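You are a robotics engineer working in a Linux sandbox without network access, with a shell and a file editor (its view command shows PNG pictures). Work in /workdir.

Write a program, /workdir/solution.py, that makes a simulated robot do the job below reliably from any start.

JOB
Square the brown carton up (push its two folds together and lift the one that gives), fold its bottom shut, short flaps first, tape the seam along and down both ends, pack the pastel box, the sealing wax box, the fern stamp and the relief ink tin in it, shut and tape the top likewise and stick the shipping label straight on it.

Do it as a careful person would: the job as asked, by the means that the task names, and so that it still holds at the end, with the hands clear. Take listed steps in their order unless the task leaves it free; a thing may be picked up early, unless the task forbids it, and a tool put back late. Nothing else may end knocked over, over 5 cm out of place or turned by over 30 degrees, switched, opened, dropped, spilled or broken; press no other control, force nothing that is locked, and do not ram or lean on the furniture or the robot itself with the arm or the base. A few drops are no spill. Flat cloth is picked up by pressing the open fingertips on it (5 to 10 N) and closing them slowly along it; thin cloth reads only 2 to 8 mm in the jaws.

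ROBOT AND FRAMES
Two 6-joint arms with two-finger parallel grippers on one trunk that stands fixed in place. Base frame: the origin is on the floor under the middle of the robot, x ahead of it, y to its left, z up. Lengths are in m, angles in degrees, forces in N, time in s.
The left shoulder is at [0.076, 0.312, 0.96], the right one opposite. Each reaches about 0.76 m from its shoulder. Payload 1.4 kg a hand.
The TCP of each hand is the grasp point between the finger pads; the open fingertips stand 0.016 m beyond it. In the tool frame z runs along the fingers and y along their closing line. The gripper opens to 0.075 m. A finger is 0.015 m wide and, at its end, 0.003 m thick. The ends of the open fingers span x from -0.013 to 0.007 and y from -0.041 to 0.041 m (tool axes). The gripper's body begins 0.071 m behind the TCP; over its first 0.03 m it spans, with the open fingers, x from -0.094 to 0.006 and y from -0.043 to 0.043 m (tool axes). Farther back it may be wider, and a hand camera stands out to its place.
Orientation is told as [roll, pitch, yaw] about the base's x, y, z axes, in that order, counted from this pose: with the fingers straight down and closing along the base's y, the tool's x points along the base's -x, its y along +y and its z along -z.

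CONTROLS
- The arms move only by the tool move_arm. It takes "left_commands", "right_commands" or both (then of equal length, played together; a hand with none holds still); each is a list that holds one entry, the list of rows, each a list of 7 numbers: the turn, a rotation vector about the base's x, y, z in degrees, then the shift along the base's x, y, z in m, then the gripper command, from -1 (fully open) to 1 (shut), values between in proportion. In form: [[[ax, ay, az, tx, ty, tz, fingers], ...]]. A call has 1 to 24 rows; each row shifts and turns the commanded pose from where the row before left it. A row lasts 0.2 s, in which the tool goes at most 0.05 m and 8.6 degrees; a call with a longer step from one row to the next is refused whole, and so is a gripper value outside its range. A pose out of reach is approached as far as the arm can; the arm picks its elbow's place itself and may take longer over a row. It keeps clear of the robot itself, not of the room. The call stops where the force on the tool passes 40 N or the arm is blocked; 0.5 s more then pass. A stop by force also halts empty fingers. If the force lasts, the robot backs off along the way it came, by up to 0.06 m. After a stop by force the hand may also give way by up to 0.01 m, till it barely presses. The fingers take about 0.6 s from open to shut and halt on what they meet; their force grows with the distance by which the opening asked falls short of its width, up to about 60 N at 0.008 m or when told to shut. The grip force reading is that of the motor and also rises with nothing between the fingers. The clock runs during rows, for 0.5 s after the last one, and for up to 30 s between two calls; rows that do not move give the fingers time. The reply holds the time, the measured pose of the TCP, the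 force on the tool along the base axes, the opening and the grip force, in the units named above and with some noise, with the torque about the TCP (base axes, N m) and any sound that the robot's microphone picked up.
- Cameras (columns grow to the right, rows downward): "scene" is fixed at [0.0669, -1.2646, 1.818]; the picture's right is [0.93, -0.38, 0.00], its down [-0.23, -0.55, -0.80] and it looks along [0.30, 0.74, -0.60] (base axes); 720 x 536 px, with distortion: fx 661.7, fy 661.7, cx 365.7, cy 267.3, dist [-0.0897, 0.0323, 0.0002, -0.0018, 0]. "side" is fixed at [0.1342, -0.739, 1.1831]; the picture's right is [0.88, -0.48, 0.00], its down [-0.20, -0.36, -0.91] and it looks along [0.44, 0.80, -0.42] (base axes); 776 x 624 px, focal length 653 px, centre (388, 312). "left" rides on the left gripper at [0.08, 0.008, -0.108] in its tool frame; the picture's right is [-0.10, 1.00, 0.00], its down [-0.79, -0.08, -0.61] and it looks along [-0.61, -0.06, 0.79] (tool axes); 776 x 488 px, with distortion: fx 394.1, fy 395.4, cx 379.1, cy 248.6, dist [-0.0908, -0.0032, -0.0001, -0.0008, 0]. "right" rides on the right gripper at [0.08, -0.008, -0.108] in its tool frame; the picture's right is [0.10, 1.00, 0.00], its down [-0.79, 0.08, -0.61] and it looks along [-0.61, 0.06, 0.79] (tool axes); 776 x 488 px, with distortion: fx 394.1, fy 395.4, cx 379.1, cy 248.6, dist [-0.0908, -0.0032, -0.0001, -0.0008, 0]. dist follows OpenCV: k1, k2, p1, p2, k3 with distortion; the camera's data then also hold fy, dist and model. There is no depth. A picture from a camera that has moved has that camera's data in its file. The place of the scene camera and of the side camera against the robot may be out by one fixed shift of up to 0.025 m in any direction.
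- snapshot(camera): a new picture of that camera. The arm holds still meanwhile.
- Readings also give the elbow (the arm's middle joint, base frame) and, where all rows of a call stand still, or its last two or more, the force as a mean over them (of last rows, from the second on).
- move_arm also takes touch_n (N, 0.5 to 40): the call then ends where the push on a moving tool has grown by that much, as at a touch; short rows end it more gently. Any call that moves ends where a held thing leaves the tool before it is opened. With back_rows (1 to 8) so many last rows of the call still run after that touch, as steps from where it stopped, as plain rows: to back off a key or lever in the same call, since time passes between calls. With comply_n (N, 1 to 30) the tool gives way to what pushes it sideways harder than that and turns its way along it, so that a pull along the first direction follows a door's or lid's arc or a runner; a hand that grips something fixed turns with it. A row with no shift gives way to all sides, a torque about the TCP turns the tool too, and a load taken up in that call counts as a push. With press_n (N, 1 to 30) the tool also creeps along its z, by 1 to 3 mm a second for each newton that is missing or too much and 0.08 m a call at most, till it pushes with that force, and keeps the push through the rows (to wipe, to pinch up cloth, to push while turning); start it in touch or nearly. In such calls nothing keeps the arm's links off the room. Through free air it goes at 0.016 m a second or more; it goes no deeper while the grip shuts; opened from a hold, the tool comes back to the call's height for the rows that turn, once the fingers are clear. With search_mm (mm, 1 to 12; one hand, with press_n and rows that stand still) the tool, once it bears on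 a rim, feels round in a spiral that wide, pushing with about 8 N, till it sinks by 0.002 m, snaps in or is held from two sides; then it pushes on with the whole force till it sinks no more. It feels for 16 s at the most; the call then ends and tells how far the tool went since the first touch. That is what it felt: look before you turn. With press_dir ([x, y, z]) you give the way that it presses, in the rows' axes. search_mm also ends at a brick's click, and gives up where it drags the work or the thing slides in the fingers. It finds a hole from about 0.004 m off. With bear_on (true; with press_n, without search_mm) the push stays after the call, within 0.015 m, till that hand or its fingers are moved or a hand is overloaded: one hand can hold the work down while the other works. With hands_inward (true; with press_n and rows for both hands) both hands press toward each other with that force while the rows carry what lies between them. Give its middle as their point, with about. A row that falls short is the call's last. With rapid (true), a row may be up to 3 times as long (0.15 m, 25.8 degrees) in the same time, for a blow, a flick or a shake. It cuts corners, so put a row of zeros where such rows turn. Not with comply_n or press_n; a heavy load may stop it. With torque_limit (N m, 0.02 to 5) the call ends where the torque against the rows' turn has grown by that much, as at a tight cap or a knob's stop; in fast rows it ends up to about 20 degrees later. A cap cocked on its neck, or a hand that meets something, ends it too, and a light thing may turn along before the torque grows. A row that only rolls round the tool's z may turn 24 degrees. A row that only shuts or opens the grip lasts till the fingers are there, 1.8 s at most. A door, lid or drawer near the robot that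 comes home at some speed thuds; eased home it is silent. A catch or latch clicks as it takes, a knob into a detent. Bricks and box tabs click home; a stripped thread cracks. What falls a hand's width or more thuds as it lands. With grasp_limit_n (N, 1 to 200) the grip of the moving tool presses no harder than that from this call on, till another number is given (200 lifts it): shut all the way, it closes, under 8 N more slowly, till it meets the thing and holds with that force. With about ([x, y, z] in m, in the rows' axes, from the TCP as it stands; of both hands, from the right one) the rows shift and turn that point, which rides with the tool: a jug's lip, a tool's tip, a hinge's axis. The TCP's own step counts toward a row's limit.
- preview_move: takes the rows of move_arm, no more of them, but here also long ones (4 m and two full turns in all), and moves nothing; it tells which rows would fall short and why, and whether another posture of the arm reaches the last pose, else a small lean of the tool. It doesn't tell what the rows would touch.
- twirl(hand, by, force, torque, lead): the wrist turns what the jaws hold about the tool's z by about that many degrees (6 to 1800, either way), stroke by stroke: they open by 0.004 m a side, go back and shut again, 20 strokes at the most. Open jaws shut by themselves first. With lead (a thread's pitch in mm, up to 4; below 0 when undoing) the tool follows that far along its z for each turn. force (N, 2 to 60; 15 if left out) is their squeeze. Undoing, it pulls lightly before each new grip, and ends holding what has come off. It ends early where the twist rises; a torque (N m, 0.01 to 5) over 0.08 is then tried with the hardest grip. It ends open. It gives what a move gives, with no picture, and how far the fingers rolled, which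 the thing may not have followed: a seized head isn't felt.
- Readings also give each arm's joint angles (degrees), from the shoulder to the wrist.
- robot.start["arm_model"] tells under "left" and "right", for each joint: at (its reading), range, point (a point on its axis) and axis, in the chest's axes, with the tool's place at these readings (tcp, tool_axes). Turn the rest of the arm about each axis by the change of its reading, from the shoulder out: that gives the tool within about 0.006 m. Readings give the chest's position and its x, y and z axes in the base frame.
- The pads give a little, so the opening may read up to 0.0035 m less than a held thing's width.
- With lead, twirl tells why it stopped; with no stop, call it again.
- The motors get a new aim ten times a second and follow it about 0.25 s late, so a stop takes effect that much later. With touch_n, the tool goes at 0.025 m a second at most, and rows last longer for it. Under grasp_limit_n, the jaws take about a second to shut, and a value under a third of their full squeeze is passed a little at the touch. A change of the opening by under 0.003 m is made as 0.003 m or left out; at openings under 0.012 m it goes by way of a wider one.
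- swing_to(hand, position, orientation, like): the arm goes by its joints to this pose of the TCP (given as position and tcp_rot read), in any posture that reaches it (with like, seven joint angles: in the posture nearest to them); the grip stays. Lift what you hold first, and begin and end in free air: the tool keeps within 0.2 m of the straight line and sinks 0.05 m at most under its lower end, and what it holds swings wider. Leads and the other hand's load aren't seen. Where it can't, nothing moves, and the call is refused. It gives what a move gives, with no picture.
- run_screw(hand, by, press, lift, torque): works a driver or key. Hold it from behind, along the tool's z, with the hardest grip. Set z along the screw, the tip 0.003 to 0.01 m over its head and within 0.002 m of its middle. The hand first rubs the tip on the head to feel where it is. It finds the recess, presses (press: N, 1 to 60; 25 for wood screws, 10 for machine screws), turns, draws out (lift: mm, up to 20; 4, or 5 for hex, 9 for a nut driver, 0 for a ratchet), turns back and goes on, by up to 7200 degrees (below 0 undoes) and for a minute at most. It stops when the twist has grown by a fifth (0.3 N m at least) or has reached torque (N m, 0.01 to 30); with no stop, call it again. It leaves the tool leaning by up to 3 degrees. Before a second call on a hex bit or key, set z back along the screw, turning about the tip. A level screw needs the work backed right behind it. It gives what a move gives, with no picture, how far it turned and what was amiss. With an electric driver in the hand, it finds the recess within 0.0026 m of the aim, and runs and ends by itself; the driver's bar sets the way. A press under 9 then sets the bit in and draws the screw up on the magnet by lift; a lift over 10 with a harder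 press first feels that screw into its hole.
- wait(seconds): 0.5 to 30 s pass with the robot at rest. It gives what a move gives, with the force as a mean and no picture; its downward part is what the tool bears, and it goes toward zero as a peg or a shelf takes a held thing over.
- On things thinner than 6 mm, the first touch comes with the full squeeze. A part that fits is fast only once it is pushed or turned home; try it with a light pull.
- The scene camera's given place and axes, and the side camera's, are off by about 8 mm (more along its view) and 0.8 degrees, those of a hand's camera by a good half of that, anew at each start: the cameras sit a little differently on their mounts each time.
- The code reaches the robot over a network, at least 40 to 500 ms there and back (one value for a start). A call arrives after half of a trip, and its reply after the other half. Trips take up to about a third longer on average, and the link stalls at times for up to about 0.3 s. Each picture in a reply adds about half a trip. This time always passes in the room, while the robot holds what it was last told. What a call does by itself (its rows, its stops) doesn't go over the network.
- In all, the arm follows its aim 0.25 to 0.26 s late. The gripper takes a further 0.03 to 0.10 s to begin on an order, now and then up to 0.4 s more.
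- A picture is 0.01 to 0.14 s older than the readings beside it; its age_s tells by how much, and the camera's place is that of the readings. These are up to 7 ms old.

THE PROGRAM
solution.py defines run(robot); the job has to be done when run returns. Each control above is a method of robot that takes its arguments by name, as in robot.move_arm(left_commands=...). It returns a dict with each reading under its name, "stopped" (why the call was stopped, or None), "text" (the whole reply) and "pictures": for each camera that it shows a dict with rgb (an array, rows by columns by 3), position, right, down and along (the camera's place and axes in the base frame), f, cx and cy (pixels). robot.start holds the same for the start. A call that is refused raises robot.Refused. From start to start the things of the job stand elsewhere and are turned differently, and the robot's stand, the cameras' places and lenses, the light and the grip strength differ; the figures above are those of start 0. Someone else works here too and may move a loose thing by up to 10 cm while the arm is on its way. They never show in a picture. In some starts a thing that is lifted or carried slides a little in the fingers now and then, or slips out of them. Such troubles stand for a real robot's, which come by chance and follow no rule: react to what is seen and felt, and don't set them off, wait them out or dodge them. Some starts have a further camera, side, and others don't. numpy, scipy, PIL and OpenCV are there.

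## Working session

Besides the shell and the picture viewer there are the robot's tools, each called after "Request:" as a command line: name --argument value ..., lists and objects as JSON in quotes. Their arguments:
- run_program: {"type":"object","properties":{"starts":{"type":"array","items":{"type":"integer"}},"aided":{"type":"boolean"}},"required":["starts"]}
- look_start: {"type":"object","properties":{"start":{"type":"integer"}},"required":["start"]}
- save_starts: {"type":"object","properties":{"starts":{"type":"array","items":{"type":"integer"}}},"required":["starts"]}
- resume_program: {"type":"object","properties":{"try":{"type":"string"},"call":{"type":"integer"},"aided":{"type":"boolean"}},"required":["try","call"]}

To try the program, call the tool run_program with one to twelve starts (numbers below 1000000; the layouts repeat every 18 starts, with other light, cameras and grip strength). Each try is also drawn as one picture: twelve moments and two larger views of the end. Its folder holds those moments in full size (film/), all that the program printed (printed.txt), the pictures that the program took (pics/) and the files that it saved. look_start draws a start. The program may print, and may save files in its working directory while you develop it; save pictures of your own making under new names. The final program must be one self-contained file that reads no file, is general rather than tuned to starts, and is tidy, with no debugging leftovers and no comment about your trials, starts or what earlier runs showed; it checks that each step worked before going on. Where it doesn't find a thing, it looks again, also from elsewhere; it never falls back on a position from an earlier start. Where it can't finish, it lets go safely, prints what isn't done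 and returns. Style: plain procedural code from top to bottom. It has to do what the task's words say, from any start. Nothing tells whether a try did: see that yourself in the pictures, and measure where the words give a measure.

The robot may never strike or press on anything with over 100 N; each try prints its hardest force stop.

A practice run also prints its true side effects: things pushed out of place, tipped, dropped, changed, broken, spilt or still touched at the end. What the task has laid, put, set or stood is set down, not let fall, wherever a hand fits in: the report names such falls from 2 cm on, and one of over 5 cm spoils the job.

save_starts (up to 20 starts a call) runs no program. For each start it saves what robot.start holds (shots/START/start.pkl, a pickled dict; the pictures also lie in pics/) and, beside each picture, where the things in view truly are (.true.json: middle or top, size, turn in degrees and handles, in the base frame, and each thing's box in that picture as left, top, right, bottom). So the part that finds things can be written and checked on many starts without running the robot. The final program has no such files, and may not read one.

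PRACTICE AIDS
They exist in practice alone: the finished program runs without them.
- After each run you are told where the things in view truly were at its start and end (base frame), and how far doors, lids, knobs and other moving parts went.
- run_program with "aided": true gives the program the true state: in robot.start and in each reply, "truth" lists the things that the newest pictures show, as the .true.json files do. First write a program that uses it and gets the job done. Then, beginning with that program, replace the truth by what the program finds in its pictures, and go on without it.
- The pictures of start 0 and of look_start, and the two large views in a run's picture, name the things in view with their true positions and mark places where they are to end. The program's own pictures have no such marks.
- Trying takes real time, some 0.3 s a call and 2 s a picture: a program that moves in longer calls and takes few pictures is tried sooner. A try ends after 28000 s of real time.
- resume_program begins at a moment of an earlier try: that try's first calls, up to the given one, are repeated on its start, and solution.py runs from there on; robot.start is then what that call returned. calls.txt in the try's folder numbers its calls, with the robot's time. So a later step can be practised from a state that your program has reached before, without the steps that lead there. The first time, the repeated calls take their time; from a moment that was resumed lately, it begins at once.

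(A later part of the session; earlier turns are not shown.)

```bash
cd /workdir; cat p/2_vision.py
```

```text
# ---------------------------------------------------------------- the things

LONG, SHORT, CARD = 0.105, 0.07, 0.0035  # half the carton's length and width between creases; its card
LONG_CREASE, SHORT_CREASE, FLAP = 0.0507, 0.0467, 0.0712  # creases from the carton's middle; flap length
TUBE, BODY = LONG_CREASE + FLAP, 0.0535  # half the carton's height with flaps out, and with flaps shut
BLUE, BROWN = np.array([4.39, 4.6, 4.81]), np.array([5.06, 4.86, 4.54])  # table and card, as log RGB
UNSEEN = BLUE - 0.55
GOODS = {"relief ink tin": (0.05, 0.05, 0.035), "pastel box": (0.085, 0.048, 0.022),
         "sealing wax box": (0.075, 0.036, 0.02), "fern stamp": (0.056, 0.044, 0.024)}
LABEL = (0.09, 0.06, 0.075)  # its length, its width, and its height on the feeder
HUB, ROLLER = np.array([0.1894, 0.0265, 0]), np.array([0.295, -0.032, 0])  # from the end of the gun's handle
GUN_HEIGHT = 0.029  # of its middle, where it lies


def carton_level(carton):
    """Height of the carton's middle."""
    return CARD + SHORT * sind(carton["square"]) if carton["lying"] else BODY if carton["foot"] else TUBE


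def carton_solids(**changes):
    """Walls and flaps of the carton.  Its spot is under its middle, with y along the long walls.

    It stands on its foot end or lies with that end toward the spot's x.  "square" is the angle between its
    walls and "foot" that of the flaps at the foot end; "flaps" has those of the other end: the near and the
    far long flap, the right and the left short one.
    """
    if g.carton is None:
        return []
    carton = {**g.carton, **changes}
    slant = np.array([cosd(carton["square"]), 0, sind(carton["square"])])
    across, solids = np.cross(slant, Y), []
    walls = (-SHORT * slant, X, -Z), (SHORT * slant, -X, Z), (LONG * X, slant, -across), (-LONG * X, -slant, across)
    sizes = [(LONG, LONG_CREASE)] * 2 + [(SHORT, SHORT_CREASE)] * 2
    for (centre, along, out), (length, crease), flap_angle in zip(walls, sizes, carton["flaps"]):
        centre = centre + CARD / 2 * out
        solids.append((centre, np.c_[along, Y, out], (length, crease, CARD / 2)))
        for way, angle in ((-Y, flap_angle), (Y, carton["foot"])):
            flap = way * cosd(angle) - out * sind(angle)
            solids.append((centre + crease * way + FLAP / 2 * flap, np.c_[along, flap, np.cross(along, flap)],
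                           (length - CARD, FLAP / 2, CARD / 2)))
    middle = at(carton["spot"], carton_level(carton) * Z)
    R = about(Z, carton["spot"][2]) @ (np.c_[-Y, X, Z] if carton["lying"] else np.c_[-Y, -Z, X])
    return [(middle + R @ centre, R @ frame, np.array(half)) for centre, frame, half in solids]


def carton_points(**changes):
    """Points all over the carton."""
    steps = options(np.linspace(-1, 1, 6), (-1, 1), [0]).T
    return np.vstack([middle + steps * half @ R.T for middle, R, half in carton_solids(**changes)])


TABLE_TOP = [block(ZERO, (0.5, 0, -0.5), (1, 1.5, 0.5))]


def surroundings(but=()):
    """All that stands on the table besides the carton, as solids."""
    solids = [block(ZERO, (0.5, 0, 0.04), (1, 1.5, 0.04))]
    if g.feeder is not None:
        solids = [block(g.feeder, (0.045, 0, 0.037), (0.06, 0.058, 0.037)),
                  block(g.feeder, (-0.03, 0, 0.075), (0.015, 0.03, 0.002))] * ("feeder" not in but)
    if g.board is not None:
        tilt = about(Z, g.board[2]) @ about(Y, 30)
        solids.append((origin(g.board) + tilt @ [0.05, 0, 0.15], tilt, np.array([0.05, 1, 0.165])))
    if g.gun is not None and "gun" not in but:
        roll = beside(g.gun, *HUB[:2])
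        solids += [block(roll + turn * Z, 0.029 * Z, (0.052, 0.021, 0.029)) for turn in range(0, 180, 45)]
        solids += [block(g.gun, (0.065, 0, 0.023), (0.065, 0.012, 0.023)),
                   block(g.gun, (0.27, -0.008, 0.03), (0.038, 0.037, 0.03))]
    for name, spot in g.goods.items():
        if name not in but:
            solids.append(block(spot, GOODS[name] * Z / 2, np.array(GOODS[name]) / 2))
    return solids


def everything():
    return TABLE_TOP + surroundings() + carton_solids()


# ---------------------------------------------------------------- seeing

def camera_pose(picture, arm=None, error=None):
    """Where a picture was truly taken from: the camera's place, and its right, down and along as columns."""
    hand, (place_told, axes_told) = picture["hand"], picture["told"]
    if hand is None:
        error = g.scene_error if error is None else error
        return place_told + error[:3], rot(error[3:]) @ axes_told
    arm, q = arm or g.arm[hand], picture["q"]
    p, R, _, _ = forward(hand, q + joint_error(arm, q, picture["weight"]) - 0.1 * picture["way"])
    return p + arm["shift"] + R @ (place_told + arm["mount"][:3]), R @ rot(arm["mount"][3:]) @ axes_told


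def pixel(picture, P, pose=None):
    eye, R = pose or picture["pose"]
    d = (P - eye) @ R
    return picture["centre"] + picture["f"] * d[..., :2] / np.maximum(d[..., 2:], 0.01)


def sample(image, uv):
    grid = uv.reshape(-1, uv.shape[-2], 2).astype(np.float32)
    rows = [cv2.remap(image, grid[i:i + 30000], None, cv2.INTER_LINEAR) for i in range(0, len(grid), 30000)]
    return np.concatenate(rows).reshape(uv.shape[:-1] + image.shape[2:])


def finger_solid(width, side):
    """Corners of a finger's hull in the tool frame."""
    return np.array([(x, side * (width / 2 + y), z) for x, y, z in (
        (0.009, -0.002, 0.018), (-0.013, -0.002, 0.018), (0.009, 0.006, 0.018), (-0.013, 0.006, 0.018),
        (0.009, -0.002, -0.06), (0.009, 0.03, -0.055), (-0.094, -0.002, -0.06), (-0.094, 0.024, -0.06))])


def develop(raw, camera):
    """A picture without distortion, in logarithms, with a mask of what the robot itself leaves open.

    A camera's colour cast is taken from the blue table in its first picture.
    """
    hand = camera if camera in SIDE else None
    f = raw["f"] * (0.92 if hand else 1)
    lens = np.array([[raw["f"], 0, raw["cx"]], [0, raw.get("fy", raw["f"]), raw["cy"]], [0, 0, 1.0]])
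    ideal = np.array([[f, 0, raw["cx"]], [0, f, raw["cy"]], [0, 0, 1.0]])
    rgb = cv2.undistort(np.maximum(raw["rgb"], 1), lens, np.array(raw.get("dist", [0] * 5), float), None, ideal)
    told = np.array(raw["position"], float), np.c_[raw["right"], raw["down"], raw["along"]]
    picture = {"camera": camera, "hand": hand, "f": f, "centre": ideal[:2, 2], "told": told,
               "log": cv2.GaussianBlur(np.log(rgb.astype(np.float32) + 10), (0, 0), 0.7)}
    hidden = cv2.dilate((rgb.max(2) == 0).astype(np.uint8), np.ones((9, 9)))
    if hand:
        p, R = read_pose(hand)
        picture.update(told=((told[0] - p) @ R, R.T @ told[1]), q=joints(hand), way=g.way[hand],
                       weight=g.load[hand][0], width=opening(hand))
        rail = options((-0.094, 0.009), (-0.06, 0.06), (-0.066, -0.09)).T
        for corners in (finger_solid(opening(hand), 1), finger_solid(opening(hand), -1), rail):
            uv = pixel(picture, corners, picture["told"])
            cv2.fillConvexPoly(hidden, cv2.convexHull(uv.astype(np.int32)), 1)
    picture["pose"] = camera_pose(picture)
    rows, columns = np.indices(hidden.shape)[:, ::8, ::8]
    rays = np.c_[(np.c_[columns.ravel(), rows.ravel()] - picture["centre"]) / f, np.ones(rows.size)]
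    trunk = crosses(picture["pose"][0], picture["pose"][0] + rays @ picture["pose"][1].T, TRUNK).reshape(rows.shape)
    hidden |= cv2.resize(trunk.astype(np.uint8), hidden.shape[::-1])
    for mask, part, arms in (("bare", np.s_[:29], set(SIDE) - {hand}), ("open", np.s_[29:], SIDE)):
        for arm in arms:
            P, radii = (values[part] for values in balls(arm, measured(arm)))
            depths = (P - picture["pose"][0]) @ picture["pose"][1][:, 2]
            for uv, depth, radius in zip(pixel(picture, P[None])[0], depths, radii):
                if depth > 0.06:
                    cv2.circle(hidden, (int(uv[0]), int(uv[1])), int(f * (radius + 0.008) / depth), 1, -1)
        picture[mask] = 1 - hidden.astype(np.float32)
    if camera not in g.cast:
        colour, visible = seen(picture, grid(np.array([0.48, -0.1, 0]), (0.25, 0.45), 0.005))
        colour = colour[visible & (colour[..., 2] > 4.2)]
        blueness = colour[:, 2] - colour[:, 0]
        g.cast[camera] = np.median(colour[blueness > np.percentile(blueness, 70)], 0) - BLUE
    picture["log"] -= g.cast[camera].astype(np.float32)
    return picture


def shoot(camera):
    g.reply = {**g.reply, **g.robot.snapshot(camera=camera)}
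    return develop(g.reply["pictures"][camera], camera)


def grid(spot, half, cell, height=0):
    """Points of a level raster around a spot; rows run along its x, columns along its y."""
    x, y = (np.arange(-round(h / cell), round(h / cell) + 1) * cell for h in half)
    return at(spot, np.stack(np.broadcast_arrays(x[:, None], y, height), -1))


def seen(picture, P):
    """Colour at points, and whether they are in sight."""
    uv = pixel(picture, P)
    return sample(picture["log"], uv), sample(picture["open"], uv) > 0.9


def mosaic(pictures, P):
    """Median colour at points over the pictures that show them."""
    colours, visible = map(np.array, zip(*(seen(picture, P) for picture in pictures)))
    colours, count = np.sort(np.where(visible[..., None], colours, 9), 0), visible.sum(0)[None, ..., None]
    middle = np.take_along_axis(colours, np.maximum(count - 1, 0) // 2, 0) + np.take_along_axis(colours, count // 2, 0)
    return np.where(count > 0, middle / 2, UNSEEN)[0].astype(np.float32)


def tint(colour):
    return np.stack([colour[..., 0] - colour[..., 1], colour[..., 1] - colour[..., 2]], -1)


def like(colour, model, spread=(0.13, 0.22), darker=0.7):
    """How much colours look like a model colour that may lie in shade, from 0 to 1."""
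    shade = np.minimum(colour.mean(-1) - model.mean() + darker, 0) / 0.4
    return np.exp(-(((tint(colour) - tint(model)) / spread) ** 2).sum(-1) - shade ** 2).astype(np.float32)


def is_blue(colour):
    return (colour[..., 2] - colour[..., 0] > 0.22) & (colour[..., 1] > colour[..., 0] + 0.05) & (colour[..., 2] > 4.3)


def redness(colour):
    return np.clip((colour[..., 0] - colour[..., 1] - 0.45) / 0.25, 0, 1) * (colour[..., 1] - colour[..., 2] < 0.35)


def crosses(eye, P, solids):
    """Whether the lines of sight through points meet a solid."""
    met = np.zeros(len(P), bool)
    for middle, R, half in solids:
        start, ray = (eye - middle) @ R, (P - eye) @ R + 1e-12
        a, b = (-half - start) / ray, (half - start) / ray
        met |= np.maximum(np.minimum(a, b).max(1), 0) < np.maximum(a, b).min(1)
    return met


def outline(solids, eye, step=0.008):
    """Points on the solids' outline as seen from an eye: places, outward normals, numbers of their solids."""
    found = []
    for number, (middle, R, half) in enumerate(solids):
        view = (eye - middle) @ R
        for k, a, b in itertools.product(range(3), (1, -1), (1, -1)):
            i, j = (k + 1) % 3, (k + 2) % 3
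            if (a * view[i] > half[i]) != (b * view[j] > half[j]) and half[k] > step / 2:
                edge = a * half[i] * R[:, i] + b * half[j] * R[:, j]
                normal = unit(np.cross(R[:, k], middle + edge - eye))
                for t in np.linspace(-half[k], half[k], int(2 * half[k] / step) + 2)[1:-1]:
                    found.append(np.r_[middle + edge + t * R[:, k], normal * np.sign(normal @ edge), number])
    P, N, numbers = np.split(np.array(found), (3, 6), 1)
    outer = ~np.any([crosses(eye, P + d * N, solids) for d in (0.0005, 0.005, 0.009)], 0)
    return P[outer], N[outer], numbers[outer, 0].astype(int)


def flatten(picture, P, N):
    """Outline points and their normals in the picture."""
    uv = pixel(picture, P)
    n = unit((pixel(picture, P + 0.001 * np.cross(N, P - picture["pose"][0])) - uv)[:, ::-1] * [1, -1] + 1e-9)
    return uv, n * np.sign(((pixel(picture, P + 0.001 * N) - uv) * n).sum(1))[:, None]


def edges(picture, inside, P, N, reach):
    """Seeks each outline point's edge along its normal: (found, in sight, pixels, normals).

    inside tells for each pixel how much it looks like the thing.
    """
    uv, n = flatten(picture, P, N)
    t = np.arange(-reach - 5, reach + 5.1, 0.5)
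    line, aside = uv[:, None] + t[:, None] * n[:, None], n[:, None, ::-1] * [1, -1]
    colour = np.mean([sample(picture["log"], line + s * aside) for s in (-1.5, 0, 1.5)], 0)
    own, free = sample(inside, line), sample(picture["open"], line)
    change = colour[:, 12:-8] - colour[:, 8:-12]
    contrast = norm(tint(change)) + 0.25 * np.abs(change.mean(2))
    score = contrast * np.maximum(own[:, 2:-18], own[:, 5:-15]) * (1 - 0.8 * own[:, 18:-2])
    score *= np.minimum(free[:, :-20], free[:, 20:]) * np.exp(-(t[10:-10] / (1.5 * reach)) ** 2)
    peak = score.argmax(1)
    near = contrast * (np.abs(np.arange(score.shape[1]) - peak[:, None]) <= 4)
    weight = np.maximum(near - near.max(1, keepdims=True) / 2, 0) + 1e-9
    found = (score.max(1) > 0.03) & (peak > 0) & (peak < score.shape[1] - 1)
    in_sight = free[:, len(t) // 2 - 10:len(t) // 2 + 11].min(1) > 0.9
    return found, in_sight, uv + (weight @ t[10:-10] / weight.sum(1))[:, None] * n, n


def agreement(picture, inside, P, N, width=0.006):
    """How well outlines part what looks like a thing from what does not."""
    soft = cv2.GaussianBlur(inside, (0, 0), 2)
    inner, outer = pixel(picture, P - width * N), pixel(picture, P + width * N)
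    free = sample(picture["open"], inner) * sample(picture["open"], outer)
    return ((sample(soft, inner) - sample(soft, outer)) * free).sum(-1)


def rough_fit(pictures, insides, solids, spot, reach, step):
    """The spot, within reach of their own, at which the solids' outline suits the pictures best."""
    steps = np.linspace(-reach, reach, 25)
    moves = options(steps, steps, 250 * steps[::3]).T
    score = -0.5 * norm(moves * [1, 1, 0.002]) / reach
    for picture, inside in zip(pictures, insides):
        P, N, _ = outline(solids, picture["pose"][0], step)
        score = score + agreement(picture, inside, at(spot + moves[:, None], within(spot, P)),
                                  N @ about(Z, -moves[:, 2]), 0.005 + reach / 25)
    return spot + moves[score.argmax()]


def fit(pictures, insides, solids, model, count, reaches):
    """Fits the outline of the solids that model(x) gives to the pictures, beginning with the given solids.

    x has count numbers, each in units of its usual spread.  Returns x and, for each picture, how many
    points of the outline were in sight and how many of them lie on an edge.
    """
    x = np.zeros(count)
    for reach in reaches:
        matches = []
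        for picture, inside in zip(pictures, insides):
            P, N, numbers = outline(solids, picture["pose"][0])
            found, in_sight, uv, n = edges(picture, inside, P, N, reach)
            middles, frames, _ = map(np.array, zip(*solids))
            local = apply(np.swapaxes(frames[numbers], 1, 2), P - middles[numbers])
            matches.append((numbers[found], local[found], uv[found], n[found], (found | in_sight).sum()))

        def misses(x):
            middles, frames, _ = map(np.array, zip(*model(x)))
            return [((pixel(picture, middles[k] + apply(frames[k], local)) - uv) * n).sum(1)
                    for picture, (k, local, uv, n, _) in zip(pictures, matches)]

        def cost(x):
            miss = np.concatenate(misses(x)) * 4 / reach
            return np.r_[0.4 * np.sign(miss) * np.sqrt(np.log1p(miss ** 2)), x]

        x = least_squares(cost, x, max_nfev=12, ftol=1e-3).x
        solids = model(x)
    millimetres = [0.001 * picture["f"] / norm(solids[0][0] - picture["pose"][0]) for picture in pictures]
    on_edge = [(np.abs(miss) < 1.4 + size).sum() for miss, size in zip(misses(x), millimetres)]
    return x, np.array([match[-1] for match in matches]), np.array(on_edge)


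def viewpoints(hand, points, near, far):
    """Safe poses from which a hand's camera looks at points: poses, joints and the share of points in sight."""
    heading, lean, roll, away = np.random.default_rng(0).uniform((-150, 0, -115, near), (150, 58, 115, far),
                                                                 (3000, 4)).T
    sight = leaning(heading, lean, roll)
    eye, R = points.mean(0) - away[:, None] * sight[..., 2], sight @ about(Y, 23.5)
    p = eye - R @ [0.08, 0, -0.108]
    q = joints_for(hand, p, R)
    good = np.flatnonzero(slack(q) > 9)
    other = balls(OTHER[hand], g.want[OTHER[hand]])
    good = good[clearance(hand, (p[good], R[good]), everything(), other) > 0.04]
    up, aside, depth = np.moveaxis((points - eye[good, None]) @ R[good] @ about(Y, -37.5), -1, 0)
    up, aside = up / depth, np.abs(aside / depth)
    shown = (up < 0.6) & ((up > 0.1) & (aside < 0.9) | (up > -0.35) & (aside < 0.19))
    return p[good], R[good], q[good], shown.mean(1)


def look(hand, points, count=1, near=0.3, far=0.52):
    """Pictures of points: one from the best posture near by, the others from postures as unlike as can be."""
    p, R, q, share = viewpoints(hand, points, near, far)
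    if len(q) < 4 * count:
        return []
    good = np.flatnonzero(share >= min(0.6, np.sort(share)[-4 * count]))
    steep = -(R @ [-0.4, 0, 0.92])[:, 2]
    chosen = [np.argmax(share + 0.6 * steep - 0.002 * norm(q - g.q[hand]))]
    while len(chosen) < count:
        unlike = norm((q[good, None] - q[chosen]) * [1, 1, 1, 1, 1.2, 0.5]).min(1)
        chosen.append(good[(unlike * share[good]).argmax()])
    pictures = []
    while chosen:
        i = chosen.pop(np.abs(q[chosen] - g.q[hand]).max(1).argmin())
        travel(**{hand: (p[i], R[i])})
        pictures.append(shoot(hand))
    return pictures


def park(*hands):
    """Draws hands back toward their shoulders, out of the scene camera's way."""
    sight = g.eye + np.linspace(0.3, 1, 30)[:, None] * ([0.44, -0.08, 0.8] - g.eye)
    goals = {}
    for hand in hands:
        heading = SIDE[hand] * np.arange(0, 71, 10.0)
        p, R = shoulder(hand) + apply(about(Z, heading), [0.23, 0, 0.03]), leaning(heading, 10)
        gap = norm(balls(hand, (p, R))[0][:, :, None] - sight).min((1, 2))
        gap = np.minimum(np.minimum(gap, 0.3), 8 * clearance(hand, (p, R), everything()))
        best = np.argmax(gap - 0.0005 * np.abs(heading))
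        goals[hand] = p[best], R[best]
    travel(**goals, jaws=dict.fromkeys(hands, 0.075))
```

```bash
cd /workdir; cat p/3_finding.py p/4_goods.py
```

```text
# ---------------------------------------------------------------- finding things

def find_table(pictures):
    """The blue table: the spot of its near right corner, with y along its front edge."""
    P = grid(np.array([0.4, -0.1, 0]), (0.55, 0.8), 0.004)
    blue = cv2.morphologyEx(is_blue(mosaic(pictures, P)).astype(np.uint8), cv2.MORPH_OPEN, np.ones((6, 6)))
    P = P[blue > 0]
    if len(P) < 2000:
        raise Trouble("the table is not in sight")
    yaws = np.arange(-60, 60, 0.5)
    fronts = np.percentile(P @ about(Z, yaws)[:, :, 0].T, 0.4, 0) - 0.002
    spots = beside(vector(0, 0, yaws), fronts, (apply(about(Z, -yaws), P.mean(0)))[:, 1])
    inner, outer = (mosaic(pictures, at(spots[:, None], vector(x, np.arange(-0.5, 0.5, 0.01), 0))) for x in (0.012, -0.012))
    edge = is_blue(inner) & (outer[..., 0] > outer[..., 2] - 0.1)
    spot = spots[np.convolve(edge.sum(1), np.hanning(7), "same").argmax()]
    return beside(spot, 0, np.percentile(within(spot, P)[:, 1], 0.5))


def facing(depth, aside):
    """A spot on the table at a depth, to the left of the carton by a distance."""
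    return beside(g.table, depth, within(g.table, origin(g.carton["spot"]))[1] + aside)


def find_board(pictures):
    """A spot at the foot of the board that stands behind the carton."""
    P = grid(facing(0.41, -0.03), (0.09, 0.12), 0.002)
    colour = mosaic([picture for picture in pictures if picture["hand"]], P)
    white = ((colour.min(-1) > 4.85) & (np.ptp(colour, axis=-1) < 0.25)).mean(1)
    foot = np.convolve(white, np.r_[np.ones(5), -np.ones(5)], "valid").argmax() + 5
    return beside(g.table, within(g.table, P[foot, 0])[0], 0)


def find_flat_carton(pictures):
    """Finds the flat carton as a card-coloured oblong on the table."""
    best = (0,)
    for turn in np.arange(-45, 46, 3):
        P = grid(beside(g.table, 0.2, 0.35, turn), (0.42, 0.56), 0.005, 0.01)
        colour = mosaic(pictures, P)
        card = like(colour, BROWN) * (within(g.table, P)[..., 0] > -0.01) - 0.3 - is_blue(colour)
        card = (card * (norm(colour - UNSEEN) > 0.001)).astype(np.float32)
        score = 2 * cv2.boxFilter(card, -1, (70, 49), normalize=False)
        score -= cv2.boxFilter(card, -1, (76, 55), normalize=False)
        i, j = np.unravel_index(score[28:-28, 38:-38].argmax(), (len(P) - 56, P.shape[1] - 76))
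        best = max(best, (score[i + 28, j + 38], *P[i + 28, j + 38, :2], g.table[2] + turn))
    if best[0] < 700:
        raise Trouble("the flat carton is not in sight")
    return np.array(best[1:])


def find_mount(pictures):
    """How a hand's camera sits, from the fingertips in its pictures: mean error and a factor of its spread."""
    picture, spread = pictures[0], np.repeat([0.003, 0.4], 3)
    steady = np.percentile([norm(np.hypot(*np.gradient(p["log"], axis=(0, 1)))) for p in pictures], 35, 0)
    steady = cv2.GaussianBlur(np.sqrt(steady).astype(np.float32), (0, 0), 0.8)
    corners = np.array([(0.005, 0.0085, -0.007), (0.005, 0.0024, 0.0155), (0.003, 0, 0.017), (-0.009, 0, 0.016)])
    rim = np.vstack([np.linspace(a, b, 12) for a, b in zip(corners, corners[1:])]) + picture["width"] / 2 * Y
    shifts = options(*[np.arange(-30, 30.1, 0.5)] * 2).T
    tips, found = rim[18] * [[1, 1, 1], [1, -1, 1]], []
    for side in (1, -1):
        uv = pixel(picture, rim * [1, side, 1], picture["told"])
        found.append(uv[18] + shifts[sample(steady, uv + shifts[:, None]).sum(1).argmax()])

    def cost(x):
        pose = picture["told"][0] + (x * spread)[:3], rot((x * spread)[3:]) @ picture["told"][1]
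        return np.r_[(pixel(picture, tips, pose) - found).ravel() / 1.5, x]

    best = least_squares(cost, np.zeros(6))
    if best.cost > 12:
        return np.zeros(6), np.diag(spread)
    return best.x * spread, spread[:, None] * np.linalg.cholesky(np.linalg.inv(best.jac.T @ best.jac))


def calibrate(pictures):
    """Finds the errors of both arms and of all cameras from pictures of the flat carton."""
    spot, arms = g.carton["spot"], dict(g.arm)
    mounts = {hand: find_mount([picture for picture in pictures if picture["hand"] == hand]) for hand in SIDE}
    insides = [like(picture["log"], BROWN) for picture in pictures]
    turns = rot(options(np.arange(-9, 9.1, 0.7), np.arange(-9, 9.1, 0.7), (-6, -3, 0, 3, 6)).T)
    for picture, inside in zip(pictures, insides):
        eye, R = picture["pose"]
        P, N, _ = outline(carton_solids(), eye, 0.012)
        trials = R @ turns @ R.T
        best = agreement(picture, inside, eye + (P - eye) @ trials, N @ trials, 0.008).argmax()
        picture["pose"] = eye, trials[best] @ R

    def model(x):
        for hand, (offset, shift, give, mount) in zip(SIDE, (np.split(part, (6, 9, 12)) for part in np.split(x[:36], 2))):
            arm = {"offset": offset * [1, 1, 1, 3, 3, 3], "give": arms[hand]["give"] + 0.04 * give,
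                   "mount": mounts[hand][0] + mounts[hand][1] @ mount}
            rest = np.array([0, 20, 90, 70, 90, 0.0])
            drift = forward(hand, rest + joint_error(arm, rest))[0] - forward(hand, rest)[0]
            g.arm[hand] = {**arm, "shift": 0.005 * shift - drift}
        g.scene_error = x[36:42] * np.repeat([0.012, 0.6], 3)
        g.carton["spot"] = spot + x[42:] * [0.04, 0.04, 4]
        for picture in pictures:
            picture["pose"] = camera_pose(picture)
        return carton_solids()

    _, in_sight, on_edge = fit(pictures, insides, carton_solids(), model, 45, (14, 9, 5, 3))
    for hand in SIDE:
        g.want[hand] = (*pose_of(hand, g.q[hand]), ZERO)
    return in_sight, on_edge


def top_cues(name, colour):
    """For the top of a thing: a measure in which it stands out from all around it, and its own mark."""
    red, green, blue = np.moveaxis(colour, -1, 0)
    if name == "relief ink tin":
        return 1.5 * blue - 0.75 * red, (blue - red - 0.5) / 0.6 * (blue > 4.8)
    if name == "hub":
        return red - 1.5 * green + 0.5 * blue, redness(colour) / 4
    marks = {"pastel box": (np.minimum(red, blue) - green - 0.08) / 0.25,
             "sealing wax box": (np.minimum(red - green, 2 * (red - green) - green + blue) - 0.25) / 0.3,
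             "fern stamp": np.minimum(green - blue - 0.15, 0.16 - red + green) / 0.12,
             "label": np.minimum(red, blue) - 4.95}
    return red, marks[name]


def find_top(name, pictures, spot, half):
    """The spot of a thing that lies within half of another spot, found by its top; None if it is not there."""
    length, width, height = {**GOODS, "label": LABEL, "hub": (0.074, 0.074, 0.054)}[name]
    turns = np.arange(0, 180, 10.0) if length > width else [0]
    for cell in (0.003, 0.001):
        rim = round((np.hypot(length, width) / 2 + 0.01) / cell)
        P = grid(spot, np.array(half) + rim * cell, cell, height)
        measure, mark = top_cues(name, mosaic(pictures, P))
        found = []
        for turn in turns:
            u, v, _ = np.moveaxis(grid(np.array([0, 0, -turn]), [rim * cell] * 2, cell), -1, 0)
            sides = np.array([u - length / 2, -u - length / 2, v - width / 2, -v - width / 2])
            out = sides.max(0) if length > width else np.hypot(u, v) - width / 2
            inner = np.clip(0.5 - out / cell, 0, 1)
            band = (np.abs(out) < 0.008) * (sides >= sides.max(0))
            steps = np.array([cv2.filter2D(measure, -1, b * inner / (b * inner).sum() - b * (1 - inner) / (b * (1 - inner)).sum())
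                              for b in band])
            score = np.minimum(steps, 0.9).mean(0) + np.minimum(steps.min(0), 0.5)
            score *= np.minimum(cv2.filter2D(np.clip(mark, 0, 1).astype(np.float32), -1, inner / inner.sum()) / 0.08, 1)
            score = (score * (within(g.board, P)[..., 0] < 0.06))[rim:-rim, rim:-rim]
            found.append((score.max(), *P[rim:-rim, rim:-rim].reshape(-1, 3)[score.argmax(), :2], spot[2] + turn))
        score, *spot = max(found)
        spot, half, turns = np.array(spot), (0.006, 0.006), np.arange(-9, 9.1, 1.5) if length > width else [0]
    return spot if score > 0.3 else None


def red_parts(spot):
    """The handle and the hub of the lying gun as solids."""
    hub = beside(spot, *HUB[:2])
    return [block(spot, (0.066, 0, GUN_HEIGHT), (0.064, 0.0107, 0.014))] + [
        block(hub + turn * Z, (GUN_HEIGHT + 0.0235) * Z, (0.036, 0.0063, 0.001)) for turn in range(0, 180, 20)]


def find_gun(pictures, spot, half):
    """The spot of the gun, if its hub lies within half of another spot: under the end of its handle."""
    hub = find_top("hub", pictures, spot, half)
    if hub is None:
        return None
    spots = vector(hub[0], hub[1], spot[2] + np.arange(-70, 71, 2))[:, None]
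    handle = mosaic(pictures, at(spots, np.linspace((0.01, 0, 0.04), (0.12, 0, 0.04), 12) - HUB))
    roller = mosaic(pictures, at(spots, ROLLER - HUB + options((-0.005, 0.005), (-0.005, 0.005), [0.056]).T))
    score = redness(handle).mean(1) + np.clip(4.4 - roller.max(-1), 0, 0.5).mean(1)
    hub = spots[np.convolve(score, np.hanning(7), "same").argmax(), 0]
    return fit_gun(pictures, beside(hub, *-HUB[:2]))


def fit_gun(pictures, spot):
    """The spot of the gun if it lies close to a spot, else None."""
    def moved(x):
        return beside(hub + x * [0.004, 0.004, 3], *-HUB[:2])

    insides = [redness(picture["log"]) for picture in pictures]
    hub = rough_fit(pictures, insides, red_parts(spot), beside(spot, *HUB[:2]), 0.018, 0.008)
    x, in_sight, on_edge = fit(pictures, insides, red_parts(moved(ZERO)), lambda x: red_parts(moved(x)), 3, (12, 7, 4))
    log("   gun fit", in_sight, on_edge, x)
    return moved(x) if on_edge.sum() > max(15, 0.45 * in_sight.sum()) else None


def fit_carton(pictures, reach, state):
    """Seeks the carton in a state within reach of its spot: the share of its outline that is found, and its state."""
    carton, insides = {**g.carton, **state}, [like(picture["log"], BROWN) for picture in pictures]
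    carton["spot"] = rough_fit(pictures, insides, carton_solids(**carton), carton["spot"], reach, 0.014)
    flat = carton["square"] < 10

    def changed(x):
        return {**carton, "spot": carton["spot"] + x[:3] * [0.01, 0.01, 5],
                "square": carton["square"] + x[3] * (0.3 if flat else 2 if carton["foot"] else 7),
                "flaps": carton["flaps"] + x[4:] * (0.3 if flat else 7)}

    x, in_sight, on_edge = fit(pictures, insides, carton_solids(**carton), lambda x: carton_solids(**changed(x)), 8,
                               (16, 9, 4))
    log("   fit", in_sight, on_edge, round(on_edge.sum() / max(in_sight.sum(), 80), 2))
    return on_edge.sum() / max(in_sight.sum(), 80), changed(x)


def locate_carton(*hands, states=({},)):
    """Finds the carton, in the first of some states or else in the likeliest; tells how far it has moved.

    The given hands look from good postures, and from others if that does not do.
    """
    pictures = [picture for hand in hands for picture in look(hand, carton_points(**states[0]))]
    pictures += [shoot(camera) for camera in ("left", "right", "scene") if camera not in hands]
    found = [fit_carton(pictures, 0.04, states[0])]
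    if found[0][0] < 0.78:
        found += [fit_carton(pictures, 0.12, state) for state in states]
    if max(share for share, _ in found) < 0.62 and hands:
        pictures = [picture for hand in hands for picture in look(hand, carton_points(**states[0]), 2, 0.4, 0.6)]
        park(*hands)
        pictures.append(shoot("scene"))
        found = [fit_carton(pictures, 0.14, state) for state in states]
    share, carton = max(found, key=lambda fitted: fitted[0])
    if share < 0.55:
        raise Trouble("the carton is not where it should be")
    moved, g.carton = carton["spot"] - g.carton["spot"], carton
    return norm(moved * [1, 1, 0.002])


def seek(finder, hand, spot, reach):
    """Finds a thing near a spot: from where a hand is, else from other postures."""
    found = finder([shoot(hand)], spot, (0.04, 0.04))
    for count, half in ((2, reach), (4, 2 * reach)):
        if found is None:
            pictures = look(hand, grid(spot, (half, half), half / 3).reshape(-1, 3), count, 0.28, 0.6)
            found = finder(pictures + [shoot("scene")], spot, (half, half))
    if found is None:
        raise Trouble("a thing is not in sight")
    return found


def survey():
    """Calibrates arms and cameras on the flat carton, and finds all the things."""
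    pictures = [develop(g.robot.start["pictures"]["scene"], "scene")]
    g.eye = pictures[0]["pose"][0]
    park("left", "right")
    pictures.append(shoot("scene"))
    g.table = find_table(pictures)
    spot = find_flat_carton(pictures)
    g.carton = {"spot": spot, "lying": True, "square": 2, "foot": 0, "flaps": np.zeros(4)}
    g.board = beside(g.table, 0.38, 0)
    zones = {"left": (facing(0.22, 0.26), (0.22, 0.26)), "right": (facing(0.24, -0.28), (0.2, 0.16))}
    for hand, count in (("right", 2), ("left", 4)):
        pictures += look(hand, carton_points(), 6, 0.33, 0.56)
        pictures += look(hand, grid(*zones[hand], 0.04).reshape(-1, 3), count, 0.33, 0.6)
        park(hand)
    pictures.append(shoot("scene"))
    calibrate(pictures[1:])
    g.table = find_table(pictures[1:])
    g.board = find_board(pictures)

    def first(finder, hand, turn=0):
        spot, half = zones[hand]
        found = finder(pictures[1:], spot + turn * Z, np.add(half, 0.06))
        return seek(finder, hand, spot + turn * Z, 0.16) if found is None else found

    g.gun = g.home = first(find_gun, "right", 10)
    g.goods = {name: first(partial(find_top, name), "left") for name in GOODS}
    g.feeder = first(partial(find_top, "label"), "left")
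    g.feeder[2] = g.table[2] + wrap(g.feeder[2] - g.table[2], 180)


# ---------------------------------------------------------------- handling the goods

def best(choices, score, what, least=0):
    """The row of choices with the best score."""
    if score.max() < least:
        raise Trouble("no way within reach to " + what)
    return choices[score.argmax()]


def grip_pose(name, spot, turn, lean, tilt, packing=False):
    """The hand on one of the goods: at its middle, or for packing high up and near one end."""
    length, _, height = GOODS[name]
    back = (length / 2 - 0.017) * (packing and name != "relief ink tin")
    tips = height - 0.011 if packing else max(height - 0.017, 0.005)
    R = leaning(0, lean) @ about(X, tilt)
    p = vector(-back, 0, tips + 0.016 * cosd(lean) + 0.007 * sind(lean) + 0.02 * np.abs(sind(tilt)))
    return place(spot + vector(0, 0, turn), (p, R))


def grips(hand, name, spot, packing=False):
    """Ways to grip one of the goods, as rows (turn, lean, tilt), and their scores for a spot or each of a stack."""
    tin = name == "relief ink tin"
    turns = range(0, 360, 15) if tin else np.add.outer((0, 180), [0] if packing else (-16, -8, 0, 8, 16)).ravel()
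    if packing:
        turn, lean, tilt = options(turns, (0, 4) if tin else (17, 20, 23), [0])
    else:
        turn, lean, tilt = options(np.r_[turns, (90, 270) * (name == "fern stamp")], range(0, 49, 6), range(-18, 19, 6))
    pose = grip_pose(name, spot[..., None, :], turn, lean, tilt, packing)
    score = rate([{hand: pose}, {hand: raised(pose, 0.04)}], surroundings([name]), TABLE_TOP, jaws_for(name))
    doubt = 0.1 * np.abs(tilt) + 0.02 * lean + 0.1 * np.abs(wrap(turn, 90)) * (not tin)
    return np.c_[turn, lean, tilt], np.where(score > 0, np.maximum(np.minimum(score, 5) - doubt + 3, 0.1), score)


def jaws_for(name):
    return min(GOODS[name][1] + 0.028, 0.075)


def holds(hand, low, high):
    if not low < opening(hand) < high:
        raise Trouble("the hand does not hold what it should")


def pick(hand, name, packing=False):
    """Lifts one of the goods a little."""
    for _ in range(4):
        spot = g.goods[name]
        grip = best(*grips(hand, name, spot, packing), "grip the " + name)
        travel(**{hand: hover(hand, grip_pose(name, spot, *grip, packing), 0.085)}, jaws={hand: jaws_for(name)})
        watch = g.want[hand]
        found = seek(partial(find_top, name), hand, spot, 0.13)
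        found[2] = spot[2] + wrap(found[2] - spot[2], 180) * (name != "relief ink tin")
        g.goods[name] = found
        if norm((found - spot) * [1, 1, 0.001]) < 0.015 and g.want[hand] is watch:
            break
    pose = grip_pose(name, g.goods[name], *grip, packing)
    go(**{hand: raised(pose, 0.03)}, step=0.025)
    settle(hand, within=0.003)
    go(**{hand: pose}, step=0.012)
    go(jaws={hand: 0}, grasp_limit_n=18)
    length, width, _ = GOODS[name]
    holds(hand, width - 0.005, length + 0.003)
    g.held = SimpleNamespace(hand=hand, name=name, grip=grip, pose=pose, spot=g.goods.pop(name), width=opening(hand))
    go(**{hand: raised(pose, 0.035)}, step=0.015)


def hover(hand, pose, height):
    """A pose over another one, leaning as little as reach demands."""
    out = np.cross(unit((pose[0] - shoulder(hand)) * [1, 1, 0]), Z)
    p, R = raised(pose, height)
    R = about(out, np.arange(0, 40, 3.0)) @ R
    return p, R[np.argmax(np.minimum(ease(hand, (p, R)), 5))]


def carry(pose):
    """Takes what is held through free air."""
    length, width, _ = GOODS[g.held.name]
    g.carried[g.held.hand] = np.array([(x, 0, 0.012, width / 2) for x in (-length / 3, length / 3)])
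    travel(**{g.held.hand: pose})


def let_go():
    """Opens the hand that has one of the goods, if that is still in it."""
    hand, width = g.held.hand, g.held.width
    holds(hand, width - 0.006, 1)
    g.held, g.carried[hand] = None, np.zeros((0, 4))
    go(jaws={hand: min(width + 0.014, 0.075)}, rows=3, grasp_limit_n=200)


def set_down(spot, pose):
    """Sets what is held down at a spot, with the hand at a pose."""
    hand, name = g.held.hand, g.held.name
    carry(raised(pose, 0.035))
    go(**{hand: raised(pose, -0.001)}, step=0.012)
    let_go()
    g.goods[name] = spot
    go(**{hand: raised(pose, 0.045)}, step=0.025)


def put_back():
    """Sets what is held down where it was taken; if it has left the hand, notes where it may have come down."""
    if g.held and opening(g.held.hand) < g.held.width - 0.006:
        g.goods[g.held.name] = np.r_[point_of(g.held.hand)[:2], 0]
        g.held, g.carried[g.held.hand] = None, np.zeros((0, 4))
    elif g.held:
        set_down(g.held.spot, g.held.pose)


def free_spots(hand, name, spots):
    """Scores of spots as places to set one of the goods down."""
    corners = at(spots[:, None], options((-0.5, 0, 0.5), (-0.5, 0.5), [0.3]).T * GOODS[name])
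    gap = distance(corners, surroundings([name]) + carton_solids()).min(1)
    return np.minimum(400 * (gap - 0.025), 400 * (within(g.table, corners)[..., 0].min(1) - 0.015))


def shift(hand, name):
    """Sets one of the goods down where the left hand can take it: if it is the left hand, out of the way."""
    other = OTHER[hand]
    if g.want[other][0][1] * SIDE[other] < 0.28:
        park(other)
    pick(hand, name)
    turn, lean, tilt = g.held.grip
    x, y, yaw = options(np.arange(0.24, 0.62, 0.025), np.arange(0.21, 0.56, 0.03) if hand == "left" else np.arange(-0.2, 0.1, 0.025),
                        (-30, -15, 0, 15, 30))
    spots = vector(x, y, yaw + azimuth(vector(x, y, 0) - shoulder(hand)))
    score = free_spots(hand, name, spots)
    spots, score = spots[score > 0], score[score > 0]
    pose = grip_pose(name, spots, 0, lean, tilt)
    score = np.minimum(score, rate([{hand: pose}, {hand: raised(pose, 0.035)}], surroundings([name]), TABLE_TOP, 0.075))
    spots, score = spots[np.argsort(-score)[:150]], np.sort(score)[::-1][:150]
    score = np.minimum(score, grips("left", name, spots, hand == "left")[1].max(1))
    aside = np.abs(wrap(spots[:, 2] - azimuth(origin(spots) - shoulder(hand))))
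    spot = best(spots, np.where(score > 0, np.minimum(score, 6) + 6 - 12 * np.abs(spots[:, 1] - 0.3) - 0.02 * aside, -1), "set the " + name + " down")
    set_down(spot + 90 * Z * (turn % 180 == 90), grip_pose(name, spot, 0, lean, tilt))


def is_ready(name):
    return g.goods[name][1] > 0.2 and grips("left", name, g.goods[name], True)[1].max() > 1


def clear_goods():
    """Moves the goods out of the carton's way, to where the left hand can take them for packing."""
    for _ in range(12):
        waiting = [name for name in GOODS if not is_ready(name)]
        if not waiting:
            return
        ways = [(min(grips(hand, name, g.goods[name])[1].max(), 1.5 + 4 * (hand == "left")), g.goods[name][1], hand, name)
                for name in waiting for hand in SIDE]
        attempt(shift, *max(ways)[2:])
    raise Trouble("the goods are in the way")
```

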